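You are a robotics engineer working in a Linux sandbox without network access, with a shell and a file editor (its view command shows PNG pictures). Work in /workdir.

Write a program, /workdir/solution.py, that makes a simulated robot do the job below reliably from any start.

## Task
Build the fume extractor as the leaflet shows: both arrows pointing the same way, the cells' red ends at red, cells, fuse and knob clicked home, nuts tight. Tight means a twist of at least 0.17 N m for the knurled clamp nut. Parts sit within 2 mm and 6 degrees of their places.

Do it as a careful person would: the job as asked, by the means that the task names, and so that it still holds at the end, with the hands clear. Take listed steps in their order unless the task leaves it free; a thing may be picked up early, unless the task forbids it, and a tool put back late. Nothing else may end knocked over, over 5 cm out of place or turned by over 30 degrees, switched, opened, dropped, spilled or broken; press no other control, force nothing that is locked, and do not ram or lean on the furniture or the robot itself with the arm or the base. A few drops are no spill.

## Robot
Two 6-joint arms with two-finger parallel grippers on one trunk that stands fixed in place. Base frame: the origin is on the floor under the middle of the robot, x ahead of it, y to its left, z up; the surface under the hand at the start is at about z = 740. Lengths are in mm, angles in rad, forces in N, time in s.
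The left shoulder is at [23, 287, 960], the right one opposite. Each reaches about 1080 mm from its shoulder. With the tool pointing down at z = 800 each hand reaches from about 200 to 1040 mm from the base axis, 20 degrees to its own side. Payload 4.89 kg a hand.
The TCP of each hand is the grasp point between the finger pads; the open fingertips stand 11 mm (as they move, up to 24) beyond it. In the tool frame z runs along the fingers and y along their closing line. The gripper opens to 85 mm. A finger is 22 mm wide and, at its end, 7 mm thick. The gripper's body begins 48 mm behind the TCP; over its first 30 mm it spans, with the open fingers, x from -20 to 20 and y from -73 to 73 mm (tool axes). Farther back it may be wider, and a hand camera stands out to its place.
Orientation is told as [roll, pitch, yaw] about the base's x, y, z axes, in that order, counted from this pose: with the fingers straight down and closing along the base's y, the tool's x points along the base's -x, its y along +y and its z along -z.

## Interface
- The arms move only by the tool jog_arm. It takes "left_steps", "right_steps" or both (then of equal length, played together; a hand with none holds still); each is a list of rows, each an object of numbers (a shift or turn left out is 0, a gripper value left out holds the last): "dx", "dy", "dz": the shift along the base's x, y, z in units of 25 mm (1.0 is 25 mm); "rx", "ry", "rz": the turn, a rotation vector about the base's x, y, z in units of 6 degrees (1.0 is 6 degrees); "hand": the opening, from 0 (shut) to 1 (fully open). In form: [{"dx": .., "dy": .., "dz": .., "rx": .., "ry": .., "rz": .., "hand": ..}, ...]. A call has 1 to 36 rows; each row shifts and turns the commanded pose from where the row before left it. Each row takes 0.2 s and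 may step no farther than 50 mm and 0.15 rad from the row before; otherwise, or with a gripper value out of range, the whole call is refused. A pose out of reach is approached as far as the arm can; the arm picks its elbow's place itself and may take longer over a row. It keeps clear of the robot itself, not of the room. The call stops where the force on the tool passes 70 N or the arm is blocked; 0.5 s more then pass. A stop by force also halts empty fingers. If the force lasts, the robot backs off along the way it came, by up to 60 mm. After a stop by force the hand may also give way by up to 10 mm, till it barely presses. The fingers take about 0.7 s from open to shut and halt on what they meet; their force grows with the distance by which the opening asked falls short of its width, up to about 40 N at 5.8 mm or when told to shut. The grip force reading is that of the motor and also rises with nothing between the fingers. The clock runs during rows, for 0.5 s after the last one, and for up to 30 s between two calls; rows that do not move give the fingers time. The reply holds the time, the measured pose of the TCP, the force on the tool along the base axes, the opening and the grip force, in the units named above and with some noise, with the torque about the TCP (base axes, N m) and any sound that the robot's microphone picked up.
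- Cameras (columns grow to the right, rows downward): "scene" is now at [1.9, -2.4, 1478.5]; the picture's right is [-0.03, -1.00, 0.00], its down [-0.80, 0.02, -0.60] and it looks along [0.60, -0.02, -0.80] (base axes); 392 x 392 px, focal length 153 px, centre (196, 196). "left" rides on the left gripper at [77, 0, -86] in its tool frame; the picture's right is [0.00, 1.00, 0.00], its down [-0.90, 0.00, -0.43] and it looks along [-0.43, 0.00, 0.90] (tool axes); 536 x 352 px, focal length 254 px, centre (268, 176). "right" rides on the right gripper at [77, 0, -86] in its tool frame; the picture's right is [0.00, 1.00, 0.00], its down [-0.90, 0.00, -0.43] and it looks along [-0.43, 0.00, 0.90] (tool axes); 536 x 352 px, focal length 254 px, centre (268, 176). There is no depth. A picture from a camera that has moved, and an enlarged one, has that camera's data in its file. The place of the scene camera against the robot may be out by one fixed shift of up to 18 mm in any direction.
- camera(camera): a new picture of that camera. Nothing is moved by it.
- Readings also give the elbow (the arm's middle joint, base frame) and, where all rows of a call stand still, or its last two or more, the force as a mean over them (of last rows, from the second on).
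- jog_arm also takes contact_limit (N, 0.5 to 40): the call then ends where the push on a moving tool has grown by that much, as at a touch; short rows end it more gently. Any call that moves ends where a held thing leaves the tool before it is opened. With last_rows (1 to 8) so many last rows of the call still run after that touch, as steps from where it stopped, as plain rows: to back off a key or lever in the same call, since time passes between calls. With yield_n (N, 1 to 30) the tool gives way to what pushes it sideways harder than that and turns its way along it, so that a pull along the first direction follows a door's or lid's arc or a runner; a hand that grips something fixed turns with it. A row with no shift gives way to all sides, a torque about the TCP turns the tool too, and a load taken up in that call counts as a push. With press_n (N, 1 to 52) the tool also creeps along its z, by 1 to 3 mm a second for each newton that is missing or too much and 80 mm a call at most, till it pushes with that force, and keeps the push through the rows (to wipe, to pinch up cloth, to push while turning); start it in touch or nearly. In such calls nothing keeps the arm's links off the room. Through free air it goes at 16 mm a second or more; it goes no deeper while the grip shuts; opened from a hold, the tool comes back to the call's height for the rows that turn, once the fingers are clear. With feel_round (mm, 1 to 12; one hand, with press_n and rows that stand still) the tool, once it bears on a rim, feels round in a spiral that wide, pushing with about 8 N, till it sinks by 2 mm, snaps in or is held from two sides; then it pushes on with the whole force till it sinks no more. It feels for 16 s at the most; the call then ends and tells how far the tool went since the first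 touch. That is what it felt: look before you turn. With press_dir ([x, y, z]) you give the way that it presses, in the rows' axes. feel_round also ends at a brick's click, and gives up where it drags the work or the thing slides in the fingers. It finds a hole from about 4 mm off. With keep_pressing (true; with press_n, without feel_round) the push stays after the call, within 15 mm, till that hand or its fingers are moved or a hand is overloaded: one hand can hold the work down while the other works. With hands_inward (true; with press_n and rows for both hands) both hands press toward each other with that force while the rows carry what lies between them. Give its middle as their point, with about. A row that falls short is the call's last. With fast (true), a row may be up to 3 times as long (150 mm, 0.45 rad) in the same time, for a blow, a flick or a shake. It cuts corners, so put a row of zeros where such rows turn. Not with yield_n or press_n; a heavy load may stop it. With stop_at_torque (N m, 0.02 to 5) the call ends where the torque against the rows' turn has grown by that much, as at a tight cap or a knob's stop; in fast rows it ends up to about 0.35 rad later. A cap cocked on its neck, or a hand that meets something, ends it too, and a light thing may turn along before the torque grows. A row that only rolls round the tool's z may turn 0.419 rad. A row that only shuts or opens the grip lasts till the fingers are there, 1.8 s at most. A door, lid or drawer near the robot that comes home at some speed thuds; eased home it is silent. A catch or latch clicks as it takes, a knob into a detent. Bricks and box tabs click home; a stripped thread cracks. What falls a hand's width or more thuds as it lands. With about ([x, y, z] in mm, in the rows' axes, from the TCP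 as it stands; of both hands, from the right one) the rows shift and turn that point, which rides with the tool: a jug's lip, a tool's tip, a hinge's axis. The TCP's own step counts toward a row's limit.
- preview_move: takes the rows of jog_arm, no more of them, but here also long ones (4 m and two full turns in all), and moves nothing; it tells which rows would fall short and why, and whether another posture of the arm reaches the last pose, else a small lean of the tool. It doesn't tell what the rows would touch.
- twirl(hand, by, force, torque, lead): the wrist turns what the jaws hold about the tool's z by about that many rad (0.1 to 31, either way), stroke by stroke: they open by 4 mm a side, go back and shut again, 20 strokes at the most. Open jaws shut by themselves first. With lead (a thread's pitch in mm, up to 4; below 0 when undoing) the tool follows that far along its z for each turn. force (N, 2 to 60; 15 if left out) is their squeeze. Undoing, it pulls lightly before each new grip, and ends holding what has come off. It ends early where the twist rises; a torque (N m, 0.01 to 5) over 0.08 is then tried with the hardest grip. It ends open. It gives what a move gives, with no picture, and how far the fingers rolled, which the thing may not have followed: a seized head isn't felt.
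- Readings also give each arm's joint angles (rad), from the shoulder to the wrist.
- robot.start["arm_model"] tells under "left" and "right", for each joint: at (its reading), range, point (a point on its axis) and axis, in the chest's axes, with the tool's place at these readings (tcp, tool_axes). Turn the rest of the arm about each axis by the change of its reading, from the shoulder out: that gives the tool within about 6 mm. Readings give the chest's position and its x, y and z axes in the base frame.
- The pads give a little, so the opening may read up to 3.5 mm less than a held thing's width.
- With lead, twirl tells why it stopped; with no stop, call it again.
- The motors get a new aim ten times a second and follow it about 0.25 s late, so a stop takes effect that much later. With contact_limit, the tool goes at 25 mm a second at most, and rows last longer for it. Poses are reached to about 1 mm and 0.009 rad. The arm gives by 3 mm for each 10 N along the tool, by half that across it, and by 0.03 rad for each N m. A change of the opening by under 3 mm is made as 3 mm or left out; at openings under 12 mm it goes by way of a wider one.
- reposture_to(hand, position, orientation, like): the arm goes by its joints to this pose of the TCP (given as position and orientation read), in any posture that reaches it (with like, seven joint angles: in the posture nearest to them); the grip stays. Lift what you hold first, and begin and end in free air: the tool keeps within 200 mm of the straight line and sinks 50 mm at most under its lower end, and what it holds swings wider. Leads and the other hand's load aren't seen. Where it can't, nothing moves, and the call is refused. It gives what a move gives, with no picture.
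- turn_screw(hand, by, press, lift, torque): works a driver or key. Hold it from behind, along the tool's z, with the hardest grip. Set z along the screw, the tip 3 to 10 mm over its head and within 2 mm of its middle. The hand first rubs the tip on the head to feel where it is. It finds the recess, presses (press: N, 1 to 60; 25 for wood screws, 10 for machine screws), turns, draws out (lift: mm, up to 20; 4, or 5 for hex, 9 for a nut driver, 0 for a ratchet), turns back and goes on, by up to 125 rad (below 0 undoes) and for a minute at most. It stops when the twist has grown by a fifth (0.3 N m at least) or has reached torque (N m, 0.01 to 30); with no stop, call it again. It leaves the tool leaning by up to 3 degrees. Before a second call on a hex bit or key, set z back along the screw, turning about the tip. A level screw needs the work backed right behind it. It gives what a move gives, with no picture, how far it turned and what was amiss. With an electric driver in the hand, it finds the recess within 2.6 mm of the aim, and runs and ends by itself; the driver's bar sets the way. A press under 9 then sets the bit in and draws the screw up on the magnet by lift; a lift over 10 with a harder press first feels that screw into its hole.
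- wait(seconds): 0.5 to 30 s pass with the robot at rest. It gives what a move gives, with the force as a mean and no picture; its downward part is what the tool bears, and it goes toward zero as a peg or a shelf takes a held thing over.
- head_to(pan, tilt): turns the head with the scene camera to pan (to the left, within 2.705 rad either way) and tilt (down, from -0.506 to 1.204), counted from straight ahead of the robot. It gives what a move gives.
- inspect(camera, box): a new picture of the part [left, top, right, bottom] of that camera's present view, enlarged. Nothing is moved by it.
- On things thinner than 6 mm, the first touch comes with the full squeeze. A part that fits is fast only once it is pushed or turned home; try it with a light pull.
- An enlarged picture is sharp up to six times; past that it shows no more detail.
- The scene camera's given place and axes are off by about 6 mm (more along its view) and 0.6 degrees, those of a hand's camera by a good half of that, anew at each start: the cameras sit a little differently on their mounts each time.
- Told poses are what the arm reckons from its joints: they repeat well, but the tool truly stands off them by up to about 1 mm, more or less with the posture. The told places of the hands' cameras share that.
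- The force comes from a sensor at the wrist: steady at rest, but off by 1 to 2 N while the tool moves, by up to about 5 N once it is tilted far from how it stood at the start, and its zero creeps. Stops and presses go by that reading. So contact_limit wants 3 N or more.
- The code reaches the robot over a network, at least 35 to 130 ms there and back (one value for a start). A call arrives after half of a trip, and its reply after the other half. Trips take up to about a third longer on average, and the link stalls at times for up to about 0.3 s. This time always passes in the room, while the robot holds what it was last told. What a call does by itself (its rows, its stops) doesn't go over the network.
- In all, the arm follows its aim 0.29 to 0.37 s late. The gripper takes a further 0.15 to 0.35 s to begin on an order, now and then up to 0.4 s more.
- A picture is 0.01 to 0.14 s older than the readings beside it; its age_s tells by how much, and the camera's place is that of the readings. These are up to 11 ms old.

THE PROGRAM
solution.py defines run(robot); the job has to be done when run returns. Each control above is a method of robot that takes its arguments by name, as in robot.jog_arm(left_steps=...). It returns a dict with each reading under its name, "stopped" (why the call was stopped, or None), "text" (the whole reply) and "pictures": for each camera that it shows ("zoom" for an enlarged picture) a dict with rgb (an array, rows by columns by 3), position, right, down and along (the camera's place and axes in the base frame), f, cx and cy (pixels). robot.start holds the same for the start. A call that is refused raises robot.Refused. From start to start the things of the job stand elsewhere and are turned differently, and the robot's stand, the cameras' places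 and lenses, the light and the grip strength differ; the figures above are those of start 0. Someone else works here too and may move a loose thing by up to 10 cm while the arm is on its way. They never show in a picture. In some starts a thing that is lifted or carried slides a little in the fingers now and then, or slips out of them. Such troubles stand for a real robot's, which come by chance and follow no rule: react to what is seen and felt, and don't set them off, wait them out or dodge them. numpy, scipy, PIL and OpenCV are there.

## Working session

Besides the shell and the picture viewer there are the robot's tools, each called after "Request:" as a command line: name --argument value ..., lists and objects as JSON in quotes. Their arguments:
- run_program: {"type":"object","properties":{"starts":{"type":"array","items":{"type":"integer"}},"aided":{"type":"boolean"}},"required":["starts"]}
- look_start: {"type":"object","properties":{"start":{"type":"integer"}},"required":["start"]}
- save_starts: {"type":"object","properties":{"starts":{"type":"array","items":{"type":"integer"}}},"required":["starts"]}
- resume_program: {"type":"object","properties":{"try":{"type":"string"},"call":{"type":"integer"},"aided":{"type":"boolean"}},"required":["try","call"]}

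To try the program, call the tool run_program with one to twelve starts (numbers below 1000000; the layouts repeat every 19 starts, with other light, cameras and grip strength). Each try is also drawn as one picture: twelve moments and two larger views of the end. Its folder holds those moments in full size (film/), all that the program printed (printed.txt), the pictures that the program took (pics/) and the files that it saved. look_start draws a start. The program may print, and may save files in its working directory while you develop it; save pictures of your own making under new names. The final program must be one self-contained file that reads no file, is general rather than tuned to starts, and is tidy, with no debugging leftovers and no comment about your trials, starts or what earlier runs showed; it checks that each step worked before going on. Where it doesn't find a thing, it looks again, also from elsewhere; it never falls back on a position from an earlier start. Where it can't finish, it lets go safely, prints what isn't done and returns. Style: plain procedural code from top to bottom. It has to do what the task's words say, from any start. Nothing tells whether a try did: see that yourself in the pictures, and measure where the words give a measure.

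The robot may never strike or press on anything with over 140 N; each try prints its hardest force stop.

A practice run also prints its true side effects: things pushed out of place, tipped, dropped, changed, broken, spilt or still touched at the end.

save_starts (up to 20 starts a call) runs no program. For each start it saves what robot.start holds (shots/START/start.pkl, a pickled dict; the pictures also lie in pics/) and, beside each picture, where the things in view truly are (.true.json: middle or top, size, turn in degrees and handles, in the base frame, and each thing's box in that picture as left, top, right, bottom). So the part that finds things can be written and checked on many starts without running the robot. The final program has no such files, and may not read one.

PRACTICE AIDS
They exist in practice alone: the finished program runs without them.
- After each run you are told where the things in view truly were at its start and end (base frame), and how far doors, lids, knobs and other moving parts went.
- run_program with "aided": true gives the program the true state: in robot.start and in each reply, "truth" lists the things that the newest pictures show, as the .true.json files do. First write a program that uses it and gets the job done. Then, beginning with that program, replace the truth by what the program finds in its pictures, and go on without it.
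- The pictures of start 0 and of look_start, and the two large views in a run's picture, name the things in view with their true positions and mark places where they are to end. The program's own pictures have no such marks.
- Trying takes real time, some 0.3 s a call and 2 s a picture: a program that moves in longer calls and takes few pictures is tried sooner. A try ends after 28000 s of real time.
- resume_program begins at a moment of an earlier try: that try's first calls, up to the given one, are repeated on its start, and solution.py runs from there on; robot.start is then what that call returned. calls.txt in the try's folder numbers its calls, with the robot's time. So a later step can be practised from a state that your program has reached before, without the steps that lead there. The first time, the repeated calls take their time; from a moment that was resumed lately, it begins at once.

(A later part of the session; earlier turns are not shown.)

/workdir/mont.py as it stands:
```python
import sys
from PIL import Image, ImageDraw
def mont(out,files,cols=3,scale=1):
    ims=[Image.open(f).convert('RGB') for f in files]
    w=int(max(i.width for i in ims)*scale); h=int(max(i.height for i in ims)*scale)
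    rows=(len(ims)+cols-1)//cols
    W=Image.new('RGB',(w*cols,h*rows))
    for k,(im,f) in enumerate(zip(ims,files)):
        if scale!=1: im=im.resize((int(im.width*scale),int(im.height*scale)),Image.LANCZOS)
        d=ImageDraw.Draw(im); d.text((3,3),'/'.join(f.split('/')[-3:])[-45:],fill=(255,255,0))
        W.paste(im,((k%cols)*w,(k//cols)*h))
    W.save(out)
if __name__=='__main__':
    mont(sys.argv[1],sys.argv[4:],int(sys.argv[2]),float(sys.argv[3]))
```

Request:
run_program --starts '[84,77,78,80,82,85,86,87]'

```text
start 84: the program ran to its end; ended at 1116 s after 836 calls; force stops 0; side effects: none; picture: runs/029_start84/film.png
truly, at the start (base frame, mm): wire guard middle [593.0, 105.0, 780.0], turned 0.0 degrees; dust filter middle [695.0, 105.0, 780.0], turned 0.0 degrees; pleated filter middle [785.0, 105.0, 780.0], turned 0.0 degrees; carbon filter middle [549.0, 105.0, 780.0], turned 0.0 degrees; fan insert middle [643.0, 105.0, 780.0], turned 0.0 degrees; wire guard middle [739.0, 105.0, 780.0], turned 0.0 degrees; duct cover middle [739.0, -215.0, 771.0], turned 0.0 degrees; lithium cell middle [636.0, -215.0, 763.0], turned -90.0 degrees; lithium cell middle [596.0, -215.0, 763.0], turned -90.0 degrees; knurled clamp nut middle [550.0, -320.0, 748.0], turned 16.0 degrees; flat fuse middle [530.0, -92.0, 752.0], turned 92.0 degrees; speed control knob middle [500.0, -113.0, 748.0], turned -35.0 degrees; teal t-shirt middle [618.0, -629.0, 786.0], its own corners (two of the hem, then the upper outer ends) [[519.0, -586.0, 742.0], [551.0, -604.0, 741.0], [521.0, -668.0, 770.0], [521.0, -654.0, 744.0]], the middle of its top edge [676.0, -650.0, 818.0], 12% lying open; yellow towel middle [661.0, 331.0, 762.0], its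 own corners [[713.0, 443.0, 747.0], [617.0, 430.0, 741.0], [600.0, 373.0, 749.0], [739.0, 239.0, 741.0]], 20% lying open; extractor housing middle [673.0, -55.0, 787.0], turned -90.0 degrees; extractor kit board middle [671.0, -55.0, 752.0], turned -90.0 degrees
truly, at the end (base frame, mm): wire guard middle [593.0, 105.0, 780.0], turned 0.0 degrees; dust filter middle [445.0, -5.0, 743.0], turned -127.0 degrees; pleated filter middle [785.0, 105.0, 780.0], turned 0.0 degrees; carbon filter middle [549.0, 105.0, 780.0], turned 0.0 degrees; fan insert middle [705.0, -91.0, 785.0], turned -90.0 degrees; wire guard middle [741.0, 105.0, 780.0], turned 0.0 degrees; duct cover middle [739.0, -215.0, 771.0], turned 0.0 degrees; lithium cell middle [636.0, -215.0, 763.0], turned -90.0 degrees; knurled clamp nut middle [457.0, -220.0, 748.0], turned 129.0 degrees; lithium cell middle [596.0, -215.0, 763.0], turned -90.0 degrees; knurled clamp nut middle [550.0, -320.0, 748.0], turned 16.0 degrees; flat fuse middle [530.0, -92.0, 752.0], turned 92.0 degrees; speed control knob middle [500.0, -113.0, 748.0], turned -35.0 degrees; teal t-shirt middle [618.0, -629.0, 786.0], its own corners (two of the hem, then the upper outer ends) [[519.0, -586.0, 742.0], [551.0, -604.0, 741.0], [521.0, -668.0, 770.0], [521.0, -654.0, 744.0]], the middle of its top edge [676.0, -650.0, 818.0], 12% lying open; yellow towel middle [661.0, 331.0, 762.0], its own corners [[713.0, 443.0, 747.0], [617.0, 430.0, 741.0], [600.0, 373.0, 749.0], [739.0, 239.0, 741.0]], 20% lying open
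Not done: dust filter, pleated filter, carbon filter, outlet guard, inlet guard, inner cell, outer cell, fuse, knob, cover, near nut, far nut.
t 1116 real 1209 notes survey(fan) put_in(dust filter) put_down(dust filter) take(dust filter) take(dust filter) survey(dust filter) take(dust filter) take(dust filter) take(dust filter) take(dust filter) survey(dust filter) take(dust filter) take(dust filter) put_in(dust filter) put_down(dust filter) put_down(dust filter) rearrange(dust filter) put_in(dust filter) put_down(dust filter) survey(dust filter) take(dust filter) take(dust filter) put_down(dust filter) rearrange(dust filter) shove(dust filter) rearrange(dust filter) survey(dust filter) shove(dust filter) rearrange(dust filter) survey(dust filter) shove(dust filter) rearrange(dust filter) survey(dust filter) shove(dust filter) rearrange(dust filter)

start 77: the program ran to its end; ended at 1369 s after 736 calls; force stops 0; side effects: none; picture: runs/029_start77/film.png
truly, at the start (base frame, mm): wire guard middle [643.0, 205.0, 780.0], turned 0.0 degrees; dust filter middle [745.0, 205.0, 780.0], turned 0.0 degrees; pleated filter middle [835.0, 205.0, 780.0], turned 0.0 degrees; carbon filter middle [599.0, 205.0, 780.0], turned 0.0 degrees; fan insert middle [693.0, 205.0, 780.0], turned 0.0 degrees; wire guard middle [789.0, 205.0, 780.0], turned 0.0 degrees; duct cover middle [789.0, -115.0, 771.0], turned 0.0 degrees; lithium cell middle [685.0, -115.0, 763.0], turned -90.0 degrees; knurled clamp nut middle [502.0, -124.0, 748.0], turned -126.0 degrees; lithium cell middle [625.0, -122.0, 759.0], turned -169.0 degrees; knurled clamp nut middle [539.0, -202.0, 748.0], turned 66.0 degrees; flat fuse middle [525.0, -46.0, 742.0], turned -100.0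 degrees; speed control knob middle [606.0, -60.0, 758.0], turned -147.0 degrees; yellow towel middle [711.0, 431.0, 762.0], its own corners [[763.0, 542.0, 747.0], [667.0, 530.0, 741.0], [650.0, 473.0, 749.0], [789.0, 339.0, 741.0]], 20% lying open; teal t-shirt middle [668.0, -529.0, 786.0], its own corners (two of the hem, then the upper outer ends) [[569.0, -486.0, 742.0], [601.0, -505.0, 741.0], [571.0, -569.0, 770.0], [571.0, -554.0, 744.0]], the middle of its top edge [726.0, -550.0, 818.0], 12% lying open; extractor housing middle [723.0, 45.0, 787.0], turned -90.0 degrees
truly, at the end (base frame, mm): wire guard middle [756.0, 109.0, 785.0], turned 90.0 degrees; dust filter middle [755.0, 90.0, 785.0], turned 90.0 degrees; fan insert middle [756.0, 9.0, 785.0], turned -90.0 degrees; wire guard middle [755.0, -18.0, 785.0], turned 90.0 degrees; duct cover middle [755.0, 45.0, 829.0], turned 90.0 degrees; lithium cell middle [695.0, 81.0, 768.0], turned -90.0 degrees; knurled clamp nut middle [795.0, 103.0, 828.0], turned 5.0 degrees; lithium cell middle [662.0, 81.0, 768.0], turned -90.0 degrees; knurled clamp nut middle [716.0, -13.0, 828.0], turned -173.0 degrees; flat fuse middle [673.0, 17.0, 786.0], turned 89.0 degrees; speed control knob middle [673.0, -13.0, 784.0], turned -104.0 degrees; teal t-shirt middle [668.0, -529.0, 786.0], its own corners (two of the hem, then the upper outer ends) [[569.0, -486.0, 742.0], [601.0, -505.0, 741.0], [571.0, -569.0, 770.0], [571.0, -554.0, 744.0]], the middle of its top edge [726.0, -550.0, 818.0], 12% lying open; yellow towel middle [711.0, 431.0, 762.0], its own corners [[763.0, 542.0, 747.0], [667.0, 530.0, 741.0], [650.0, 473.0, 749.0], [789.0, 339.0, 741.0]], 20% lying open
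The fume extractor is built.
t 1369 real 1256 notes survey(fan) fasten(cell) put_down(cell) rearrange(cell) fasten(fuse) fasten(knob) take(nut) study(nut) survey(nut)

start 78: the program ran to its end; ended at 1464 s after 774 calls; force stops 0; side effects: none; picture: runs/029_start78/film.png
truly, at the start (base frame, mm): wire guard middle [593.0, 155.0, 780.0], turned 0.0 degrees; dust filter middle [695.0, 155.0, 780.0], turned 0.0 degrees; pleated filter middle [785.0, 155.0, 780.0], turned 0.0 degrees; carbon filter middle [549.0, 155.0, 780.0], turned 0.0 degrees; fan insert middle [634.0, 259.0, 753.0], turned 83.0 degrees; wire guard middle [739.0, 155.0, 780.0], turned 0.0 degrees; duct cover middle [739.0, -165.0, 771.0], turned 0.0 degrees; lithium cell middle [635.0, -165.0, 763.0], turned -90.0 degrees; knurled clamp nut middle [549.0, -145.0, 758.0], turned -90.0 degrees; lithium cell middle [595.0, -165.0, 763.0], turned -90.0 degrees; knurled clamp nut middle [507.0, -273.0, 748.0], turned 150.0 degrees; flat fuse middle [527.0, -51.0, 752.0], turned -170.0 degrees; speed control knob middle [549.0, -97.0, 758.0], turned -90.0 degrees; extractor housing middle [673.0, -5.0, 787.0], turned -90.0 degrees; extractor kit board middle [671.0, -5.0, 752.0], turned -90.0 degrees; teal t-shirt middle [618.0, -579.0, 786.0], its own corners (two of the hem, then the upper outer ends) [[519.0, -536.0, 742.0], [551.0, -555.0, 741.0], [521.0, -619.0, 770.0], [521.0, -604.0, 744.0]], the middle of its top edge [676.0, -600.0, 818.0], 12% lying open
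truly, at the end (base frame, mm): wire guard middle [705.0, 58.0, 785.0], turned 90.0 degrees; dust filter middle [705.0, 40.0, 785.0], turned 90.0 degrees; fan insert middle [705.0, -41.0, 785.0], turned -90.0 degrees; wire guard middle [705.0, -68.0, 785.0], turned 90.0 degrees; duct cover middle [705.0, -5.0, 829.0], turned 90.0 degrees; lithium cell middle [645.0, 31.0, 768.0], turned -90.0 degrees; knurled clamp nut middle [666.0, -63.0, 828.0], turned 9.0 degrees; lithium cell middle [612.0, 31.0, 768.0], turned -89.0 degrees; knurled clamp nut middle [745.0, 53.0, 828.0], turned -62.0 degrees; flat fuse middle [623.0, -33.0, 786.0], turned 89.0 degrees; speed control knob middle [623.0, -63.0, 784.0], turned -111.0 degrees; teal t-shirt middle [618.0, -579.0, 786.0], its own corners (two of the hem, then the upper outer ends) [[519.0, -536.0, 742.0], [551.0, -555.0, 741.0], [521.0, -619.0, 770.0], [521.0, -604.0, 744.0]], the middle of its top edge [676.0, -600.0, 818.0], 12% lying open; yellow towel middle [662.0, 381.0, 761.0], its own corners [[713.0, 492.0, 747.0], [617.0, 480.0, 741.0], [600.0, 423.0, 749.0], [741.0, 282.0, 741.0]], 21% lying open
The fume extractor is built.
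t 1464 real 1480 notes survey(fan) put_down(fan) rearrange(fan) fasten(cell) take(fuse) rearrange(fuse) shove(fuse) rearrange(fuse) survey(fuse) put_down(fuse) rearrange(fuse) fasten(fuse) fasten(knob) study(nut) survey(nut)

start 80: the program ran to its end; ended at 1298 s after 685 calls; force stops 0; side effects: none; picture: runs/029_start80/film.png
truly, at the start (base frame, mm): wire guard middle [643.0, 255.0, 780.0], turned 0.0 degrees; dust filter middle [745.0, 255.0, 780.0], turned 0.0 degrees; pleated filter middle [835.0, 255.0, 780.0], turned 0.0 degrees; carbon filter middle [599.0, 255.0, 780.0], turned 0.0 degrees; fan insert middle [689.0, 329.0, 777.0], turned -141.0 degrees; wire guard middle [789.0, 255.0, 780.0], turned 0.0 degrees; duct cover middle [773.0, -79.0, 771.0], turned -76.0 degrees; lithium cell middle [685.0, -65.0, 763.0], turned -90.0 degrees; knurled clamp nut middle [557.0, -50.0, 751.0], turned -92.0 degrees; lithium cell middle [645.0, -65.0, 763.0], turned -90.0 degrees; knurled clamp nut middle [504.0, -96.0, 748.0], turned 145.0 degrees; flat fuse middle [561.0, 51.0, 742.0], turned -9.0 degrees; speed control knob middle [599.0, 3.0, 758.0], turned -90.0 degrees; teal t-shirt middle [668.0, -479.0, 786.0], its own corners (two of the hem, then the upper outer ends) [[569.0, -436.0, 742.0], [601.0, -455.0, 741.0], [571.0, -519.0, 770.0], [571.0, -504.0, 744.0]], the middle of its top edge [726.0, -500.0, 818.0], 12% lying open; extractor housing middle [723.0, 95.0, 787.0], turned -90.0 degrees; extractor kit board middle [721.0, 95.0, 752.0], turned -90.0 degrees
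truly, at the end (base frame, mm): wire guard middle [755.0, 158.0, 785.0], turned 90.0 degrees; dust filter middle [755.0, 140.0, 785.0], turned 90.0 degrees; pleated filter middle [755.0, 116.0, 785.0], turned 90.0 degrees; carbon filter middle [755.0, 90.0, 785.0], turned 90.0 degrees; fan insert middle [755.0, 59.0, 785.0], turned -90.0 degrees; wire guard middle [755.0, 31.0, 785.0], turned 90.0 degrees; duct cover middle [755.0, 95.0, 829.0], turned -90.0 degrees; lithium cell middle [695.0, 131.0, 768.0], turned -90.0 degrees; knurled clamp nut middle [795.0, 153.0, 828.0], turned 37.0 degrees; lithium cell middle [662.0, 131.0, 768.0], turned -91.0 degrees; knurled clamp nut middle [715.0, 37.0, 828.0], turned -95.0 degrees; flat fuse middle [673.0, 67.0, 786.0], turned 91.0 degrees; speed control knob middle [673.0, 37.0, 784.0], turned -58.0 degrees; teal t-shirt middle [668.0, -479.0, 786.0], its own corners (two of the hem, then the upper outer ends) [[569.0, -436.0, 742.0], [601.0, -455.0, 741.0], [571.0, -519.0, 770.0], [571.0, -504.0, 744.0]], the middle of its top edge [726.0, -500.0, 818.0], 12% lying open; yellow towel middle [711.0, 481.0, 762.0], its own corners [[763.0, 592.0, 747.0], [667.0, 580.0, 741.0], [650.0, 523.0, 749.0], [789.0, 389.0, 741.0]], 20% lying open
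The fume extractor is built.
t 1298 real 1316 notes survey(fan) fasten(cell) put_down(fuse) rearrange(fuse) fasten(fuse) fasten(knob) put_down(nut) rearrange(nut)

start 82: the program ran to its end; ended at 1234 s after 685 calls; force stops 0; side effects: none; picture: runs/029_start82/film.png
truly, at the start (base frame, mm): wire guard middle [543.0, 205.0, 780.0], turned 0.0 degrees; dust filter middle [645.0, 205.0, 780.0], turned 0.0 degrees; pleated filter middle [735.0, 205.0, 780.0], turned 0.0 degrees; carbon filter middle [499.0, 205.0, 780.0], turned 0.0 degrees; fan insert middle [593.0, 205.0, 780.0], turned 0.0 degrees; wire guard middle [689.0, 205.0, 780.0], turned 0.0 degrees; duct cover middle [679.0, -184.0, 764.0], turned -77.0 degrees; lithium cell middle [585.0, -115.0, 763.0], turned -90.0 degrees; knurled clamp nut middle [456.0, -124.0, 748.0], turned -111.0 degrees; lithium cell middle [545.0, -115.0, 763.0], turned -90.0 degrees; knurled clamp nut middle [506.0, -170.0, 758.0], turned 69.0 degrees; flat fuse middle [413.0, 78.0, 742.0], turned 36.0 degrees; speed control knob middle [456.0, -56.0, 750.0], turned -67.0 degrees; extractor housing middle [623.0, 45.0, 787.0], turned -90.0 degrees; extractor kit board middle [621.0, 45.0, 752.0], turned -90.0 degrees; yellow towel middle [611.0, 431.0, 762.0], its own corners [[663.0, 542.0, 747.0], [567.0, 530.0, 741.0], [550.0, 473.0, 749.0], [689.0, 339.0, 741.0]], 20% lying open
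truly, at the end (base frame, mm): wire guard middle [655.0, 109.0, 785.0], turned 90.0 degrees; dust filter middle [655.0, 90.0, 785.0], turned 90.0 degrees; pleated filter middle [655.0, 67.0, 785.0], turned 90.0 degrees; carbon filter middle [655.0, 41.0, 785.0], turned 90.0 degrees; fan insert middle [655.0, 9.0, 785.0], turned -90.0 degrees; wire guard middle [655.0, -18.0, 785.0], turned 90.0 degrees; duct cover middle [655.0, 46.0, 829.0], turned 90.0 degrees; lithium cell middle [595.0, 81.0, 768.0], turned -91.0 degrees; knurled clamp nut middle [616.0, -13.0, 828.0], turned 9.0 degrees; lithium cell middle [562.0, 81.0, 768.0], turned -90.0 degrees; knurled clamp nut middle [695.0, 103.0, 828.0], turned -167.0 degrees; flat fuse middle [573.0, 17.0, 786.0], turned 90.0 degrees; speed control knob middle [573.0, -13.0, 784.0], turned 119.0 degrees; teal t-shirt middle [568.0, -529.0, 786.0], its own corners (two of the hem, then the upper outer ends) [[469.0, -486.0, 742.0], [501.0, -505.0, 741.0], [471.0, -569.0, 770.0], [471.0, -554.0, 744.0]], the middle of its top edge [626.0, -550.0, 818.0], 12% lying open; yellow towel middle [611.0, 431.0, 762.0], its own corners [[663.0, 542.0, 747.0], [567.0, 530.0, 741.0], [550.0, 473.0, 749.0], [689.0, 339.0, 741.0]], 20% lying open
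The fume extractor is built.
t 1234 real 1300 notes survey(fan) fasten(cell) fasten(fuse) fasten(knob) put_in(nut) put_down(nut)

start 85: the program ran to its end; ended at 1249 s after 708 calls; force stops 0; side effects: none; picture: runs/029_start85/film.png
truly, at the start (base frame, mm): wire guard middle [593.0, 155.0, 780.0], turned 0.0 degrees; dust filter middle [695.0, 155.0, 780.0], turned 0.0 degrees; pleated filter middle [785.0, 155.0, 780.0], turned 0.0 degrees; carbon filter middle [549.0, 155.0, 780.0], turned 0.0 degrees; fan insert middle [643.0, 155.0, 780.0], turned 0.0 degrees; wire guard middle [739.0, 155.0, 780.0], turned 0.0 degrees; duct cover middle [739.0, -165.0, 771.0], turned 0.0 degrees; lithium cell middle [635.0, -165.0, 763.0], turned -90.0 degrees; knurled clamp nut middle [474.0, -151.0, 748.0], turned 78.0 degrees; lithium cell middle [595.0, -165.0, 763.0], turned -90.0 degrees; knurled clamp nut middle [547.0, -234.0, 749.0], turned -139.0 degrees; flat fuse middle [571.0, -23.0, 752.0], turned -179.0 degrees; speed control knob middle [495.0, -93.0, 748.0], turned -158.0 degrees; yellow towel middle [661.0, 381.0, 762.0], its own corners [[713.0, 492.0, 747.0], [617.0, 480.0, 741.0], [600.0, 423.0, 749.0], [739.0, 289.0, 741.0]], 20% lying open; extractor housing middle [673.0, -5.0, 787.0], turned -90.0 degrees; extractor kit board middle [671.0, -5.0, 752.0], turned -90.0 degrees
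truly, at the end (base frame, mm): wire guard middle [705.0, 59.0, 785.0], turned -90.0 degrees; dust filter middle [705.0, 41.0, 785.0], turned 90.0 degrees; pleated filter middle [705.0, 17.0, 785.0], turned 90.0 degrees; carbon filter middle [705.0, -9.0, 785.0], turned 90.0 degrees; fan insert middle [705.0, -40.0, 785.0], turned -90.0 degrees; wire guard middle [705.0, -68.0, 785.0], turned 90.0 degrees; duct cover middle [705.0, -4.0, 829.0], turned 90.0 degrees; lithium cell middle [645.0, 31.0, 768.0], turned -90.0 degrees; knurled clamp nut middle [745.0, 53.0, 828.0], turned -134.0 degrees; lithium cell middle [612.0, 31.0, 768.0], turned -90.0 degrees; knurled clamp nut middle [666.0, -63.0, 828.0], turned 3.0 degrees; flat fuse middle [623.0, -33.0, 786.0], turned 90.0 degrees; speed control knob middle [623.0, -63.0, 784.0], turned -65.0 degrees; yellow towel middle [661.0, 381.0, 762.0], its own corners [[713.0, 492.0, 747.0], [617.0, 480.0, 741.0], [600.0, 423.0, 749.0], [739.0, 289.0, 741.0]], 20% lying open; teal t-shirt middle [618.0, -579.0, 786.0], its own corners (two of the hem, then the upper outer ends) [[519.0, -536.0, 742.0], [551.0, -555.0, 741.0], [521.0, -619.0, 770.0], [521.0, -604.0, 744.0]], the middle of its top edge [676.0, -600.0, 818.0], 12% lying open
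The fume extractor is built.
t 1249 real 1305 notes survey(fan) fasten(cell) take(fuse) rearrange(fuse) put_down(fuse) rearrange(fuse) fasten(fuse)

start 86: the program ran to its end; ended at 1214 s after 643 calls; force stops 0; side effects: none; picture: runs/029_start86/film.png
truly, at the start (base frame, mm): wire guard middle [593.0, 255.0, 780.0], turned 0.0 degrees; dust filter middle [695.0, 255.0, 780.0], turned 0.0 degrees; pleated filter middle [785.0, 255.0, 780.0], turned 0.0 degrees; carbon filter middle [549.0, 255.0, 780.0], turned 0.0 degrees; fan insert middle [735.0, 360.0, 753.0], turned 90.0 degrees; wire guard middle [739.0, 255.0, 780.0], turned 0.0 degrees; duct cover middle [739.0, -65.0, 771.0], turned 0.0 degrees; lithium cell middle [635.0, -65.0, 763.0], turned -90.0 degrees; knurled clamp nut middle [493.0, -43.0, 748.0], turned -164.0 degrees; lithium cell middle [595.0, -65.0, 763.0], turned -90.0 degrees; knurled clamp nut middle [472.0, -115.0, 748.0], turned 130.0 degrees; flat fuse middle [466.0, 103.0, 742.0], turned 22.0 degrees; speed control knob middle [536.0, -7.0, 758.0], turned -123.0 degrees; yellow towel middle [661.0, 481.0, 762.0], its own corners [[713.0, 592.0, 746.0], [617.0, 580.0, 741.0], [600.0, 523.0, 749.0], [739.0, 390.0, 741.0]], 20% lying open; extractor housing middle [673.0, 95.0, 787.0], turned -90.0 degrees; extractor kit board middle [671.0, 95.0, 752.0], turned -90.0 degrees
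truly, at the end (base frame, mm): wire guard middle [706.0, 159.0, 785.0], turned 90.0 degrees; dust filter middle [706.0, 140.0, 785.0], turned 90.0 degrees; pleated filter middle [705.0, 116.0, 785.0], turned 90.0 degrees; carbon filter middle [705.0, 91.0, 785.0], turned 90.0 degrees; fan insert middle [705.0, 60.0, 785.0], turned -90.0 degrees; wire guard middle [706.0, 32.0, 785.0], turned 90.0 degrees; duct cover middle [705.0, 95.0, 829.0], turned 90.0 degrees; lithium cell middle [645.0, 131.0, 768.0], turned -91.0 degrees; knurled clamp nut middle [666.0, 37.0, 828.0], turned -76.0 degrees; lithium cell middle [612.0, 131.0, 768.0], turned -90.0 degrees; knurled clamp nut middle [745.0, 153.0, 828.0], turned -94.0 degrees; flat fuse middle [623.0, 67.0, 786.0], turned 90.0 degrees; speed control knob middle [623.0, 37.0, 784.0], turned -91.0 degrees; teal t-shirt middle [618.0, -479.0, 786.0], its own corners (two of the hem, then the upper outer ends) [[519.0, -436.0, 742.0], [551.0, -455.0, 741.0], [521.0, -519.0, 770.0], [521.0, -504.0, 744.0]], the middle of its top edge [676.0, -500.0, 818.0], 12% lying open; yellow towel middle [661.0, 481.0, 762.0], its own corners [[713.0, 592.0, 746.0], [617.0, 580.0, 741.0], [600.0, 523.0, 749.0], [739.0, 390.0, 741.0]], 20% lying open
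The fume extractor is built.
t 1214 real 1272 notes survey(fan) put_down(fan) rearrange(fan) fasten(cell) fasten(fuse)

start 87: the program ran to its end; ended at 1392 s after 730 calls; force stops 0; side effects: none; picture: runs/029_start87/film.png
truly, at the start (base frame, mm): wire guard middle [693.0, 105.0, 780.0], turned 0.0 degrees; dust filter middle [795.0, 105.0, 780.0], turned 0.0 degrees; pleated filter middle [885.0, 105.0, 780.0], turned 0.0 degrees; carbon filter middle [649.0, 105.0, 780.0], turned 0.0 degrees; fan insert middle [868.0, 218.0, 752.0], turned 178.0 degrees; wire guard middle [839.0, 105.0, 780.0], turned 0.0 degrees; duct cover middle [839.0, -215.0, 771.0], turned 0.0 degrees; lithium cell middle [736.0, -215.0, 763.0], turned -90.0 degrees; knurled clamp nut middle [589.0, -192.0, 748.0], turned -153.0 degrees; lithium cell middle [696.0, -215.0, 763.0], turned -90.0 degrees; knurled clamp nut middle [575.0, -272.0, 748.0], turned -13.0 degrees; flat fuse middle [544.0, -78.0, 742.0], turned 52.0 degrees; speed control knob middle [554.0, -138.0, 748.0], turned 76.0 degrees; yellow towel middle [761.0, 331.0, 762.0], its own corners [[813.0, 443.0, 746.0], [717.0, 430.0, 741.0], [700.0, 373.0, 749.0], [839.0, 239.0, 741.0]], 20% lying open; extractor housing middle [773.0, -55.0, 787.0], turned -90.0 degrees; extractor kit board middle [771.0, -55.0, 752.0], turned -90.0 degrees
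truly, at the end (base frame, mm): wire guard middle [805.0, 9.0, 785.0], turned 90.0 degrees; dust filter middle [805.0, -9.0, 785.0], turned 90.0 degrees; pleated filter middle [805.0, -33.0, 785.0], turned 90.0 degrees; carbon filter middle [804.0, -59.0, 785.0], turned -90.0 degrees; fan insert middle [805.0, -90.0, 785.0], turned -90.0 degrees; wire guard middle [805.0, -119.0, 785.0], turned 90.0 degrees; duct cover middle [804.0, -54.0, 829.0], turned 90.0 degrees; lithium cell middle [745.0, -19.0, 768.0], turned -90.0 degrees; knurled clamp nut middle [845.0, 3.0, 828.0], turned -143.0 degrees; lithium cell middle [712.0, -18.0, 768.0], turned -90.0 degrees; knurled clamp nut middle [765.0, -113.0, 828.0], turned 103.0 degrees; flat fuse middle [723.0, -83.0, 786.0], turned 90.0 degrees; speed control knob middle [723.0, -113.0, 784.0], turned 1.0 degrees; yellow towel middle [761.0, 331.0, 762.0], its own corners [[813.0, 443.0, 746.0], [717.0, 430.0, 741.0], [700.0, 373.0, 749.0], [839.0, 239.0, 741.0]], 20% lying open; teal t-shirt middle [718.0, -629.0, 786.0], its own corners (two of the hem, then the upper outer ends) [[619.0, -586.0, 742.0], [651.0, -604.0, 741.0], [621.0, -668.0, 770.0], [621.0, -654.0, 744.0]], the middle of its top edge [776.0, -650.0, 818.0], 12% lying open
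The fume extractor is built.
t 1392 real 1403 notes survey(fan) put_down(fan) rearrange(fan) put_in(carbon filter) put_down(carbon filter) fasten(cell) fasten(fuse) put_down(nut) rearrange(nut) put_down(nut) rearrange(nut)
```

```bash
cd /workdir; cat lg.sh; W=190 ./lg.sh 029_start84 '======= dust' '>> survey' all | head -150
```

```text
#!/bin/bash
# lg.sh run from to  [all]
if [ -z "$4" ]; then F='jog_arm|housing|seek|settle'; else F='housing (left|right)|seek'; fi
awk "/$2/{p=1} p{print} p&&/$3/{exit}" runs/$1/log.txt | grep -v -E "$F" | sed -e 's/stopped in row/STOP row/; s/: the force on the tool changed by as much as was asked//; s/ M=\[[^]]*\]//; s/ (left hand)//; s/ (right hand)//; s/contact_limit/cl/; s/, .press_dir.: \[0, 0, -1\]//' | cut -c1-${W:-190}
[ 150.7 c113] ======= dust filter
[ 150.7 c113] >> study dust filter
[ 157.9 c114]    jog_arm 14  l p=[ -6.5 160.2 136.9] o=[ -0.3 -14.9   0. ] F=[0.5, 0.0, 0.0] w=36.8 g=0.1 
[ 161.6 c116]    jog_arm 14  l p=[ 21.6 187.7 136.7] o=[  0.1 -14.7 -90. ] F=[0.0, 0.4, -0.2] w=36.8 g=0.1 
[ 161.6 c117] settle dust filter w 0.81 sup 0.91 col 0.77 n 422 moved [ 0.13  0.   -3.42  4.38  0.09  0.09] o033_dust_filter.jpg
[ 161.6 c117] recognise dust filter 2 w 0.81 sup 0.91 col 0.77 n 422 at [ 21.58 160.25  26.55] up [ 0. -0.  1.] 0.4s o034_r_dust_filter.jpg
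[ 161.6 c117] recognise dust filter 2 w 0.81 sup 0.91 col 0.77 n 422 at [ 21.58 160.25  26.55] up [ 0. -0.  1.] 1.5s o035_r_dust_filter.jpg
[ 161.6 c117] << study True
[ 161.6 c117] plan dust filter 0.2s cost 5.0 left hold 0/6 take 2.9 short 0 wide 18
[ 161.6 c117] >> take dust filter
[ 164.8 c118]    jog_arm 2  l p=[ 22.  161.  122.2] o=[  0.   -0.1 -89.9] F=[0.0, 0.5, 0.1] w=17.8 g=0.0 
[ 167.5 c119]    jog_arm 10 {'cl': 10} l p=[ 21.7 159.1  87.2] o=[  0.1  -0.2 -89.9] F=[0.2, 0.0, 0.1] w=17.8 g=0.1 
[ 167.5 c120] settle dust filter w 0.88 sup 0.89 col 0.97 n 126 moved [-0.22 -0.06  0.01  0.04 -0.    0.01] o036_dust_filter.jpg
[ 168.4 c121]    jog_arm 1  l p=[ 22.3 160.5  81. ] o=[  0.2   0.3 -89.9] F=[0.4, -0.7, 0.3] w=17.8 g=0.0 
[ 170.4 c122]    jog_arm 7 {'cl': 6} l p=[ 22.  159.6  67.6] o=[  0.2   0.3 -89.9] F=[0.5, 0.4, 0.0] w=17.8 g=0.0 
[ 171.6 c123]    jog_arm 1  l p=[ 22.  159.7  67.6] o=[  0.2   0.3 -89.9] F=[0.5, 0.2, 0.0] w=5.9 g=35.4 
[ 171.6 c123] >> caught 
[ 171.6 c123] << caught False
[ 173.1 c124]    jog_arm 4  l p=[ 22.4 159.4  89.5] o=[  0.2   0.3 -89.9] F=[-0.2, 0.1, -1.1] w=5.9 g=35.3 
[ 173.1 c124] << take True
[ 173.1 c124] >> put_in dust filter
[ 174.5 c125]    jog_arm 3  l p=[ 22.1 159.7 164.3] o=[  0.2   0.3 -89.9] F=[-0.4, 0.0, -0.7] w=5.9 g=34.8 
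[ 177.5 c126]    jog_arm 12  l p=[ 32.9  45.2 163.9] o=[ 0.3 -0.1  0. ] F=[0.5, -0.3, 0.0] w=5.9 g=35.7 
[ 178.8 c127]    jog_arm 3  l p=[ 33.2  45.5 150.8] o=[-0.2  0.1 -0.1] F=[0.3, 0.1, -0.2] w=5.9 g=35.8 
[ 178.8 c130] settle dust filter w 0.68 sup 0.73 col 0.92 n 417 moved [-0.93  0.26  1.04  0.31  0.11  0.21] o037_dust_filter.jpg
[ 178.8 c130] settle dust filter w 0.75 sup 0.80 col 0.91 n 413 moved [ 0.25  0.61 -0.25  0.65 -0.39  0.77] o038_dust_filter.jpg
[ 178.8 c130] hold True change in tool [ 1.21  0.16 -0.95 -0.64 -0.39 -0.77]
[ 178.8 c130] >> line_up 
[ 180.6 c131]    jog_arm 2  l p=[ 33.5  45.1 141.6] o=[-0.1  0.5 -0.6] F=[0.4, 0.2, 0.2] w=5.9 g=35.4 
[ 182.2 c132]    jog_arm 5  l p=[ 33.9  44.9 136.4] o=[-0.6  0.6 -1.1] F=[0.0, 0.2, 0.4] w=5.9 g=35.9 
[ 182.2 c135] settle dust filter w 0.71 sup 0.77 col 0.90 n 412 moved [-0.07  0.05  0.01  0.06  0.09 -0.05] o039_dust_filter.jpg
[ 182.2 c135] settle dust filter w 0.72 sup 0.77 col 0.91 n 412 moved [-0.08  0.04  0.01  0.13  0.08 -0.11] o040_dust_filter.jpg
[ 182.2 c135] hold True change in tool [ 0.01  0.   -0.01 -0.06  0.09  0.05]
[ 183.7 c136]    jog_arm 1  l p=[ 33.8  45.2 140.5] o=[-0.7  0.2 -0.6] F=[-0.1, -0.1, -0.1] w=5.9 g=35.5 
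[ 185.1 c137]    jog_arm 4  l p=[ 32.9  44.1 136.9] o=[-0.5  0.6 -1.1] F=[0.0, 0.2, 0.1] w=5.9 g=35.5 
[ 185.1 c140] settle dust filter w 0.72 sup 0.79 col 0.88 n 413 moved [ 0.01 -0.03  0.01 -0.03 -0.04  0.03] o041_dust_filter.jpg
[ 185.1 c140] settle dust filter w 0.71 sup 0.79 col 0.87 n 413 moved [ 0.01 -0.05  0.01 -0.09 -0.04  0.04] o042_dust_filter.jpg
[ 185.1 c140] hold True change in tool [ 0.02 -0.01 -0.01  0.03 -0.04 -0.03]
[ 186.6 c141]    jog_arm 1  l p=[ 34.2  45.4 140.6] o=[-0.6  0.6 -0.7] F=[0.0, -0.2, -0.3] w=5.9 g=35.1 
[ 188.0 c142]    jog_arm 4  l p=[ 32.9  44.7 136.6] o=[-0.7  0.1 -1.1] F=[0.1, 0.8, 0.3] w=5.9 g=35.6 
[ 188.0 c145] settle dust filter w 0.73 sup 0.80 col 0.88 n 414 moved [ 0.1   0.   -0.18 -0.   -0.06  0.  ] o043_dust_filter.jpg
[ 188.0 c145] settle dust filter w 0.72 sup 0.80 col 0.88 n 414 moved [ 0.13  0.05 -0.25  0.01 -0.02  0.08] o044_dust_filter.jpg
[ 188.0 c145] hold True change in tool [-0.07  0.01  0.18  0.   -0.06 -0.  ]
[ 189.6 c146]    jog_arm 1  l p=[ 34.4  45.2 140.6] o=[-0.6  0.6 -0.6] F=[0.2, 0.1, -0.2] w=5.9 g=35.3 
[ 191.0 c147]    jog_arm 4  l p=[ 33.2  44.2 137.6] o=[-0.6  0.6 -1.1] F=[0.2, 0.4, 0.2] w=5.9 g=36.1 
[ 191.0 c150] settle dust filter w 0.71 sup 0.78 col 0.90 n 413 moved [-0.08  0.04  0.06  0.05  0.05  0.  ] o045_dust_filter.jpg
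[ 191.0 c150] settle dust filter w 0.72 sup 0.78 col 0.90 n 413 moved [-0.08  0.07 -1.13  0.1   0.03  0.05] o046_dust_filter.jpg
[ 191.0 c150] hold True change in tool [ 0.04  0.01 -0.06 -0.05  0.05 -0.01]
[ 191.0 c150] << line_up True
[ 191.0 c150] >> sink 
[ 194.4 c151]    jog_arm 10 {'cl': 4} l p=[ 33.2  45.  129.2] o=[-0.5  0.5 -0.9] F=[-0.3, 0.5, -0.4] w=5.9 g=34.7 STOP row 10
[ 194.4 c151] << sink 56.42366279990608
[ 194.4 c151] >> caught 
[ 196.2 c152]    jog_arm 6  l p=[ 33.3  45.2 134.4] o=[-0.6  0.5 -0.9] F=[0.0, 0.1, -0.4] w=5.9 g=35.9 
[ 196.2 c152] << caught False
[ 197.3 c153]    jog_arm 2  l p=[ 33.4  45.1 141.4] o=[-0.6  0.5 -0.9] F=[0.4, 0.1, -0.2] w=5.9 g=35.2 
[ 197.3 c153] >> line_up 
[ 198.1 c154]    jog_arm 1  l p=[ 33.3  45.2 140.2] o=[-0.6  0.5 -0.9] F=[0.1, 0.3, 0.2] w=5.9 g=34.8 
[ 199.5 c155]    jog_arm 4  l p=[ 34.   44.  136.7] o=[-0.6  0.5 -0.9] F=[-0.5, -0.3, 0.1] w=5.9 g=35.5 
[ 199.5 c158] settle dust filter w 0.70 sup 0.78 col 0.87 n 412 moved [0.01 0.   0.06 0.02 0.05 0.05] o047_dust_filter.jpg
[ 199.5 c158] settle dust filter w 0.71 sup 0.78 col 0.88 n 413 moved [ 0.02  0.04 -1.12  0.05  0.04  0.14] o048_dust_filter.jpg
[ 199.5 c158] hold True change in tool [-0.04 -0.01 -0.06 -0.02  0.05 -0.05]
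[ 201.1 c159]    jog_arm 1  l p=[ 34.1  45.5 140.8] o=[-0.6  0.5 -0.9] F=[-0.2, 0.2, -0.7] w=5.9 g=35.5 
[ 202.7 c160]    jog_arm 5  l p=[ 33.3  44.2 136.7] o=[-0.6  0.1 -0.9] F=[0.1, -0.2, 0.2] w=5.9 g=35.3 
[ 202.7 c163] settle dust filter w 0.72 sup 0.78 col 0.91 n 415 moved [ 0.1  -0.02 -0.17 -0.01  0.04  0.02] o049_dust_filter.jpg
[ 202.7 c163] settle dust filter w 0.70 sup 0.78 col 0.88 n 419 moved [ 0.12 -0.   -0.23 -0.06  0.12  0.09] o050_dust_filter.jpg
[ 202.7 c163] hold True change in tool [-0.13 -0.01  0.17  0.01  0.04 -0.02]
[ 204.2 c164]    jog_arm 1  l p=[ 33.4  45.5 140.7] o=[-0.5  0.6 -0.9] F=[-0.1, 0.1, -0.8] w=5.9 g=35.7 
[ 205.7 c165]    jog_arm 4  l p=[ 33.1  44.4 137.2] o=[-1.1  0.2 -1.4] F=[0.3, -0.2, -0.4] w=5.9 g=35.3 
[ 205.7 c168] settle dust filter w 0.73 sup 0.78 col 0.91 n 415 moved [-0.16 -0.    0.33 -0.04 -0.08  0.03] o051_dust_filter.jpg
[ 205.7 c168] settle dust filter w 0.73 sup 0.79 col 0.91 n 414 moved [-0.19 -0.05 -0.79 -0.09 -0.12  0.  ] o052_dust_filter.jpg
[ 205.7 c168] hold True change in tool [ 0.22  0.02 -0.33  0.04 -0.08 -0.03]
[ 207.3 c169]    jog_arm 1  l p=[ 33.9  45.1 140.9] o=[-0.5  0.6 -0.9] F=[0.2, 0.1, -0.4] w=5.9 g=35.1 
[ 208.9 c170]    jog_arm 5  l p=[ 33.9  44.3 136.8] o=[-0.5  0.6 -0.9] F=[0.0, -0.2, 0.1] w=5.9 g=35.1 
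[ 208.9 c173] settle dust filter w 0.71 sup 0.78 col 0.90 n 413 moved [ 0.08 -0.02 -0.14 -0.02 -0.02  0.05] o053_dust_filter.jpg
[ 208.9 c173] settle dust filter w 0.70 sup 0.78 col 0.88 n 415 moved [ 0.09  0.01 -0.19 -0.07  0.03  0.17] o054_dust_filter.jpg
[ 208.9 c173] hold True change in tool [-0.07 -0.01  0.14  0.02 -0.02 -0.05]
[ 208.9 c173] << line_up True
[ 208.9 c173] >> sink 
[ 212.3 c174]    jog_arm 10 {'cl': 4} l p=[ 33.3  45.5 128.9] o=[-0.4  0.6 -0.9] F=[-0.2, 1.5, -0.5] w=5.9 g=35.7 STOP row 10
[ 212.3 c174] << sink 56.163615194195245
[ 212.3 c174] >> caught 
[ 214.2 c175]    jog_arm 6  l p=[ 33.3  44.7 134.9] o=[-0.5  0.6 -0.9] F=[0.3, 0.1, -0.3] w=5.9 g=35.7 
[ 214.2 c175] << caught False
[ 215.0 c176]    jog_arm 1  l p=[ 33.5  44.6 140.4] o=[-0.5  0.5 -0.9] F=[0.2, -0.1, -0.6] w=5.9 g=35.2 
[ 215.0 c176] >> line_up 
[ 215.8 c177]    jog_arm 1  l p=[ 33.5  44.6 140.2] o=[-0.5  0.6 -0.9] F=[0.5, 0.0, -0.4] w=5.9 g=35.2 
[ 217.2 c178]    jog_arm 4  l p=[ 33.3  45.7 137.2] o=[-0.6  0.1 -1.4] F=[-0.1, 0.0, -0.3] w=5.9 g=35.5 
[ 217.2 c181] settle dust filter w 0.70 sup 0.79 col 0.86 n 414 moved [ 0.07  0.01 -0.01 -0.03 -0.15 -0.06] o055_dust_filter.jpg
[ 217.2 c181] settle dust filter w 0.72 sup 0.79 col 0.88 n 413 moved [ 0.03 -0.06 -1.17 -0.06 -0.16 -0.16] o056_dust_filter.jpg
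[ 217.2 c181] hold True change in tool [ 0.03  0.02  0.01  0.02 -0.15  0.06]
[ 218.7 c182]    jog_arm 1  l p=[ 33.8  44.2 140.5] o=[-0.5  0.5 -0.9] F=[0.3, 0.2, -0.4] w=5.9 g=35.3 
[ 220.2 c183]    jog_arm 4  l p=[ 33.6  44.5 136.4] o=[-0.9  1.2 -0.9] F=[-0.2, 0.5, 0.4] w=5.9 g=35.3 
[ 220.2 c186] settle dust filter w 0.73 sup 0.80 col 0.88 n 412 moved [-0.03  0.02 -0.01  0.01  0.07  0.  ] o057_dust_filter.jpg
[ 220.2 c186] settle dust filter w 0.73 sup 0.80 col 0.88 n 412 moved [-0.03  0.04 -0.02  0.01  0.08  0.03] o058_dust_filter.jpg
[ 220.2 c186] hold True change in tool [-0.01  0.02  0.01 -0.01  0.07 -0.  ]
[ 221.6 c187]    jog_arm 1  l p=[ 33.8  45.  140.9] o=[-0.5  0.5 -0.9] F=[0.2, 0.0, -0.1] w=5.9 g=36.0 
[ 223.3 c188]    jog_arm 5  l p=[ 33.7  45.1 136.7] o=[-0.6  0.1 -1.4] F=[0.1, -0.3, 0.7] w=5.9 g=35.5 
[ 223.3 c191] settle dust filter w 0.70 sup 0.78 col 0.87 n 416 moved [ 0.01 -0.02 -0.03 -0.03  0.1  -0.01] o059_dust_filter.jpg
[ 223.3 c191] settle dust filter w 0.71 sup 0.78 col 0.88 n 417 moved [-0.   -0.06 -0.04 -0.07  0.14 -0.05] o060_dust_filter.jpg
[ 223.3 c191] hold True change in tool [-0.08 -0.    0.03  0.03  0.1   0.01]
[ 223.3 c191] << line_up True
[ 223.3 c191] >> sink 
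[ 226.4 c192]    jog_arm 9 {'cl': 4} l p=[ 33.5  45.5 129.7] o=[-0.5  0.1 -1.4] F=[0.3, 1.0, 0.1] w=5.9 g=35.7 STOP row 9
[ 226.4 c192] << sink 56.902072581802145
[ 226.4 c192] >> caught 
[ 228.2 c193]    jog_arm 6  l p=[ 33.   44.4 135.4] o=[-0.6  0.1 -1.4] F=[-0.4, 0.0, -0.8] w=5.9 g=35.5 
[ 228.2 c193] << caught False
[ 229.1 c194]    jog_arm 1  l p=[ 33.2  44.3 140.5] o=[-0.6  0.1 -1.4] F=[-0.1, 0.5, -1.0] w=5.9 g=35.3 
[ 229.1 c194] << put_in False
[ 229.1 c194] >> put_down dust filter
[ 229.9 c195]    jog_arm 1  l p=[ 33.2  44.3 140.3] o=[-0.6  0.1 -1.4] F=[0.2, 0.1, -0.7] w=5.9 g=35.5 
[ 229.9 c195] >> caught 
[ 231.8 c196]    jog_arm 6  l p=[ 33.4  44.2 146. ] o=[-0.6  0.1 -1.4] F=[-0.3, 0.4, -0.7] w=5.9 g=34.7 
[ 231.8 c196] << caught False
[ 232.7 c197]    jog_arm 1  l p=[ 33.1  44.4 154.5] o=[-0.6  0.1 -1.4] F=[0.0, 0.0, -0.7] w=5.9 g=35.5 
[ 235.8 c198]    jog_arm 12  l p=[ 23.3 158.8 156. ] o=[ -0.2   0.8 -90.4] F=[0.0, -0.4, -0.5] w=5.9 g=35.4 
[ 236.8 c199]    jog_arm 2  l p=[ 23.  158.1 110.2] o=[ -0.4   0.9 -90.9] F=[-0.6, 0.6, 0.6] w=5.9 g=35.5 
[ 238.9 c200]    jog_arm 9 {'cl': 8} l p=[ 22.8 158.3  82. ] o=[ -0.4   0.9 -90.8] F=[0.5, 0.7, 0.8] w=5.9 g=35.7 STOP row 8
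[ 240.2 c201]    jog_arm 1  l p=[ 22.8 158.3  82. ] o=[ -0.4   0.9 -90.8] F=[0.4, 0.2, -0.1] w=17.8 g=0.1 
[ 241.4 c202]    jog_arm 3  l p=[ 22.9 158.2  96.4] o=[ -0.4   0.9 -90.8] F=[-0.1, -0.4, -1.2] w=17.8 g=0.1 
[ 241.4 c202] << put_down None
[ 241.4 c202] >> study dust filter
[ 242.7 c203]    jog_arm 1  l p=[ 22.7 157.7 125.2] o=[ -0.4   0.9 -90.8] F=[-0.2, 0.7, -0.5] w=17.8 g=0.1 
[ 246.2 c204]    jog_arm 14  l p=[ -5.4 160.1 149.9] o=[  0.1 -15.2  -0.3] F=[1.0, -0.1, -0.1] w=17.8 g=0.1 
[ 249.8 c206]    jog_arm 14  l p=[ 23.8 189.2 149.6] o=[  0.  -14.8 -89.6] F=[0.3, 0.2, -0.2] w=17.8 g=0.1 
[ 249.8 c207] settle dust filter w 0.04 sup 0.28 col 0.13 n 470 moved [ 0.3   0.9  -1.54 -0.97  3.54  2.04] o061_dust_filter.jpg
[ 249.8 c207] recognise dust filter 2 w 0.05 sup 0.30 col 0.16 n 502 at [ 25.08 162.13  42.99] up [0.15 0.   0.99] 0.5s o062_r_dust_filter.jpg
[ 249.8 c207] recognise dust filter 2 w 0.31 sup 0.60 col 0.52 n 540 at [ -1.49 161.16  13.85] up [0. 1. 0.] 2.5s o063_r_dust_filter.jpg
[ 249.8 c207] recognise dust filter 2 w 0.79 sup 0.89 col 0.79 n 524 at [ -7.84 161.21  13.94] up [-0.  1.  0.] 8.1s o064_r_dust_filter.jpg
[ 261.8 c208]    jog_arm 14  l p=[-36.5 160.4 120.9] o=[ -0.2 -15.   -0.1] F=[0.6, -0.3, -0.3] w=17.8 g=0.1 
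[ 265.4 c210]    jog_arm 14  l p=[ -6.5 190.2 120.5] o=[  0.3 -15.1 -89.9] F=[-0.2, -0.5, 0.1] w=17.8 g=0.1 
[ 265.4 c211] settle dust filter w 0.83 sup 0.92 col 0.79 n 688 moved [-0.18  0.03 -0.13  0.35  0.06 -0.02] o065_dust_filter.jpg
[ 265.4 c211] recognise dust filter 2 w 0.83 sup 0.92 col 0.79 n 688 at [ -7.71 161.39  13.97] up [-0.  1. -0.] 0.4s o066_r_dust_filter.jpg
[ 265.4 c211] recognise dust filter 2 w 0.83 sup 0.92 col 0.79 n 688 at [ -7.71 161.39  13.97] up [-0.  1. -0.] 2.9s o067_r_dust_filter.jpg
[ 265.4 c211] << study True
[ 265.4 c211] plan dust filter 0.7s cost 108.2 left hold 4/6 take 9.3 short 0 wide 72
[ 265.4 c211] >> take dust filter
[ 273.4 c212]    jog_arm 23  l p=[ -7.8 209.9  81.7] o=[-0.3 49.7 89.4] F=[-0.3, 0.0, 2.4] w=72.1 g=0.1 
[ 275.9 c213]    jog_arm 9 {'cl': 10} l p=[ -6.5 209.7  46.9] o=[-0.4 49.7 89.7] F=[0.1, -0.6, 1.1] w=72.1 g=0.0 
[ 275.9 c214] settle dust filter w 0.05 sup 0.68 col 0.07 n 344 moved [-0.31  0.34  1.31 -0.08  0.11 -0.  ] o068_dust_filter.jpg
[ 275.9 c214] << take False
[ 275.9 c214] >> study dust filter
[ 280.1 c215]    jog_arm 16  l p=[-34.4 161.  120.6] o=[  0.2 -14.6  -0.2] F=[0.5, -0.2, -0.5] w=72.1 g=0.0 
[ 283.7 c217]    jog_arm 14  l p=[ -7.  190.8 121.7] o=[ -0.4 -15.1 -90. ] F=[-0.3, 0.4, 0.1] w=72.1 g=0.1 
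[ 283.7 c218] settle dust filter w 0.85 sup 0.92 col 0.85 n 688 moved [ 0.18 -0.03  0.08 -0.07 -0.02  0.19] o069_dust_filter.jpg
[ 283.7 c218] recognise dust filter 2 w 0.85 sup 0.92 col 0.85 n 688 at [ -7.78 161.21  13.94] up [ 0.  1. -0.] 0.3s o070_r_dust_filter.jpg
[ 283.7 c218] recognise dust filter 2 w 0.85 sup 0.92 col 0.85 n 688 at [ -7.78 161.21  13.94] up [ 0.  1. -0.] 1.7s o071_r_dust_filter.jpg
[ 283.7 c218] << study True
[ 283.7 c218] plan dust filter 0.5s cost 114.4 left hold 4/6 take 9.4 short 0 wide 72
```

View /workdir/runs/029_start84/film.png

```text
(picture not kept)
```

```bash
cd /workdir/runs/029_start84; python3 ../../mont.py /tmp/m.jpg 1 1.0 o037_dust_filter.jpg o038_dust_filter.jpg; python3 ../../mont.py /tmp/m2.jpg 1 1.0 o033_dust_filter.jpg o036_dust_filter.jpg; grep -n 'housing' log.txt | head -40 | cut -c1-150
```

```text
3:[   8.4 c7] housing left 0.71 [-0.15  3.42 -1.38  0.11 -0.09 -0.21]
5:[  11.2 c9] housing left 0.59 [-1.95  1.93 -2.56  0.05  0.19 -0.24]
7:[  13.9 c11] housing left 0.69 [-2.39  0.2  -1.56 -0.2   0.08 -0.23]
9:[  16.8 c13] housing left 0.63 [-1.2  -1.62 -1.99 -0.38  0.08 -0.22]
11:[  19.6 c15] housing left 0.68 [ 0.54 -1.78 -1.09 -0.34 -0.31 -0.19]
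14:[  31.4 c19] housing right 0.78 [ 0.95 -0.29  2.07 -0.05 -0.15  0.19]
16:[  34.1 c21] housing right 0.65 [ 0.83 -0.02  1.76  0.04  0.02  0.17]
18:[  37.1 c23] housing right 0.74 [ 0.99 -0.04  2.1   0.03 -0.1   0.17]
20:[  40.2 c25] housing right 0.68 [0.79 0.06 2.17 0.02 0.02 0.18]
22:[  43.2 c27] housing right 0.76 [ 0.58 -0.03  2.16  0.14 -0.06  0.19]
81:[ 121.3 c80] housing left 0.71 [-0.57  0.12 -0.09 -0.   -0.   -0.03]
82:[ 121.3 c82] housing right 0.68 [ 1.01 -0.95  2.65 -0.1   0.01  0.11]
89:[ 124.8 c85] housing left 0.71 [-0.74 -0.02 -0.07 -0.   -0.01 -0.03]
90:[ 124.8 c87] housing right 0.68 [ 1.18 -0.76  2.62 -0.09  0.02  0.11]
96:[ 127.8 c90] housing left 0.72 [-0.66  0.08 -0.07 -0.   -0.01 -0.  ]
97:[ 127.8 c92] housing right 0.68 [ 1.1  -0.9   2.63 -0.09  0.01  0.08]
103:[ 130.7 c95] housing left 0.72 [-0.65 -0.05 -0.07 -0.   -0.01 -0.01]
104:[ 130.7 c97] housing right 0.69 [ 1.07 -0.72  2.66 -0.1   0.01  0.08]
110:[ 133.7 c100] housing left 0.71 [-0.68  0.16 -0.04 -0.   -0.01 -0.02]
111:[ 133.7 c102] housing right 0.67 [ 1.14 -0.95  2.59 -0.09  0.02  0.11]
132:[ 150.7 c113] housing left 0.71 [-0.16  0.21 -0.04 -0.   -0.    0.01]
158:[ 178.8 c128] housing left 0.75 [-0.9  -0.15 -0.09  0.   -0.01 -0.  ]
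159:[ 178.8 c130] housing right 0.65 [ 1.36 -0.76  2.6  -0.12  0.01  0.07]
166:[ 182.2 c133] housing left 0.74 [-0.8   0.09 -0.08  0.   -0.01 -0.  ]
167:[ 182.2 c135] housing right 0.65 [ 1.29 -0.93  2.67 -0.09  0.04  0.08]
173:[ 185.1 c138] housing left 0.74 [-0.79  0.18 -0.11 -0.   -0.01 -0.  ]
174:[ 185.1 c140] housing right 0.65 [ 1.34 -1.02  2.61 -0.08  0.01  0.08]
180:[ 188.0 c143] housing left 0.74 [-0.8  -0.02 -0.07  0.   -0.01  0.02]
181:[ 188.0 c145] housing right 0.65 [ 1.22 -0.97  2.66 -0.11  0.02  0.08]
187:[ 191.0 c148] housing left 0.74 [-0.8   0.12 -0.05  0.   -0.01 -0.  ]
188:[ 191.0 c150] housing right 0.65 [ 1.26 -1.03  2.66 -0.09  0.01  0.09]
203:[ 199.5 c156] housing left 0.74 [-0.85 -0.25 -0.08  0.   -0.01 -0.08]
204:[ 199.5 c158] housing right 0.65 [ 1.28 -0.95  2.61 -0.12  0.05  0.06]
210:[ 202.7 c161] housing left 0.74 [-0.71 -0.2  -0.04  0.   -0.01 -0.09]
211:[ 202.7 c163] housing right 0.66 [ 1.18 -0.99  2.56 -0.11  0.02  0.08]
217:[ 205.7 c166] housing left 0.72 [-0.8  -0.12 -0.11  0.   -0.01 -0.08]
218:[ 205.7 c168] housing right 0.65 [ 1.24 -1.13  2.73 -0.11  0.04  0.07]
224:[ 208.9 c171] housing left 0.74 [-1.04 -0.28 -0.09  0.   -0.01 -0.08]
225:[ 208.9 c173] housing right 0.65 [ 1.51 -0.91  2.67 -0.1   0.02  0.06]
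240:[ 217.2 c179] housing left 0.75 [-0.79 -0.23 -0.05  0.   -0.01 -0.08]
```

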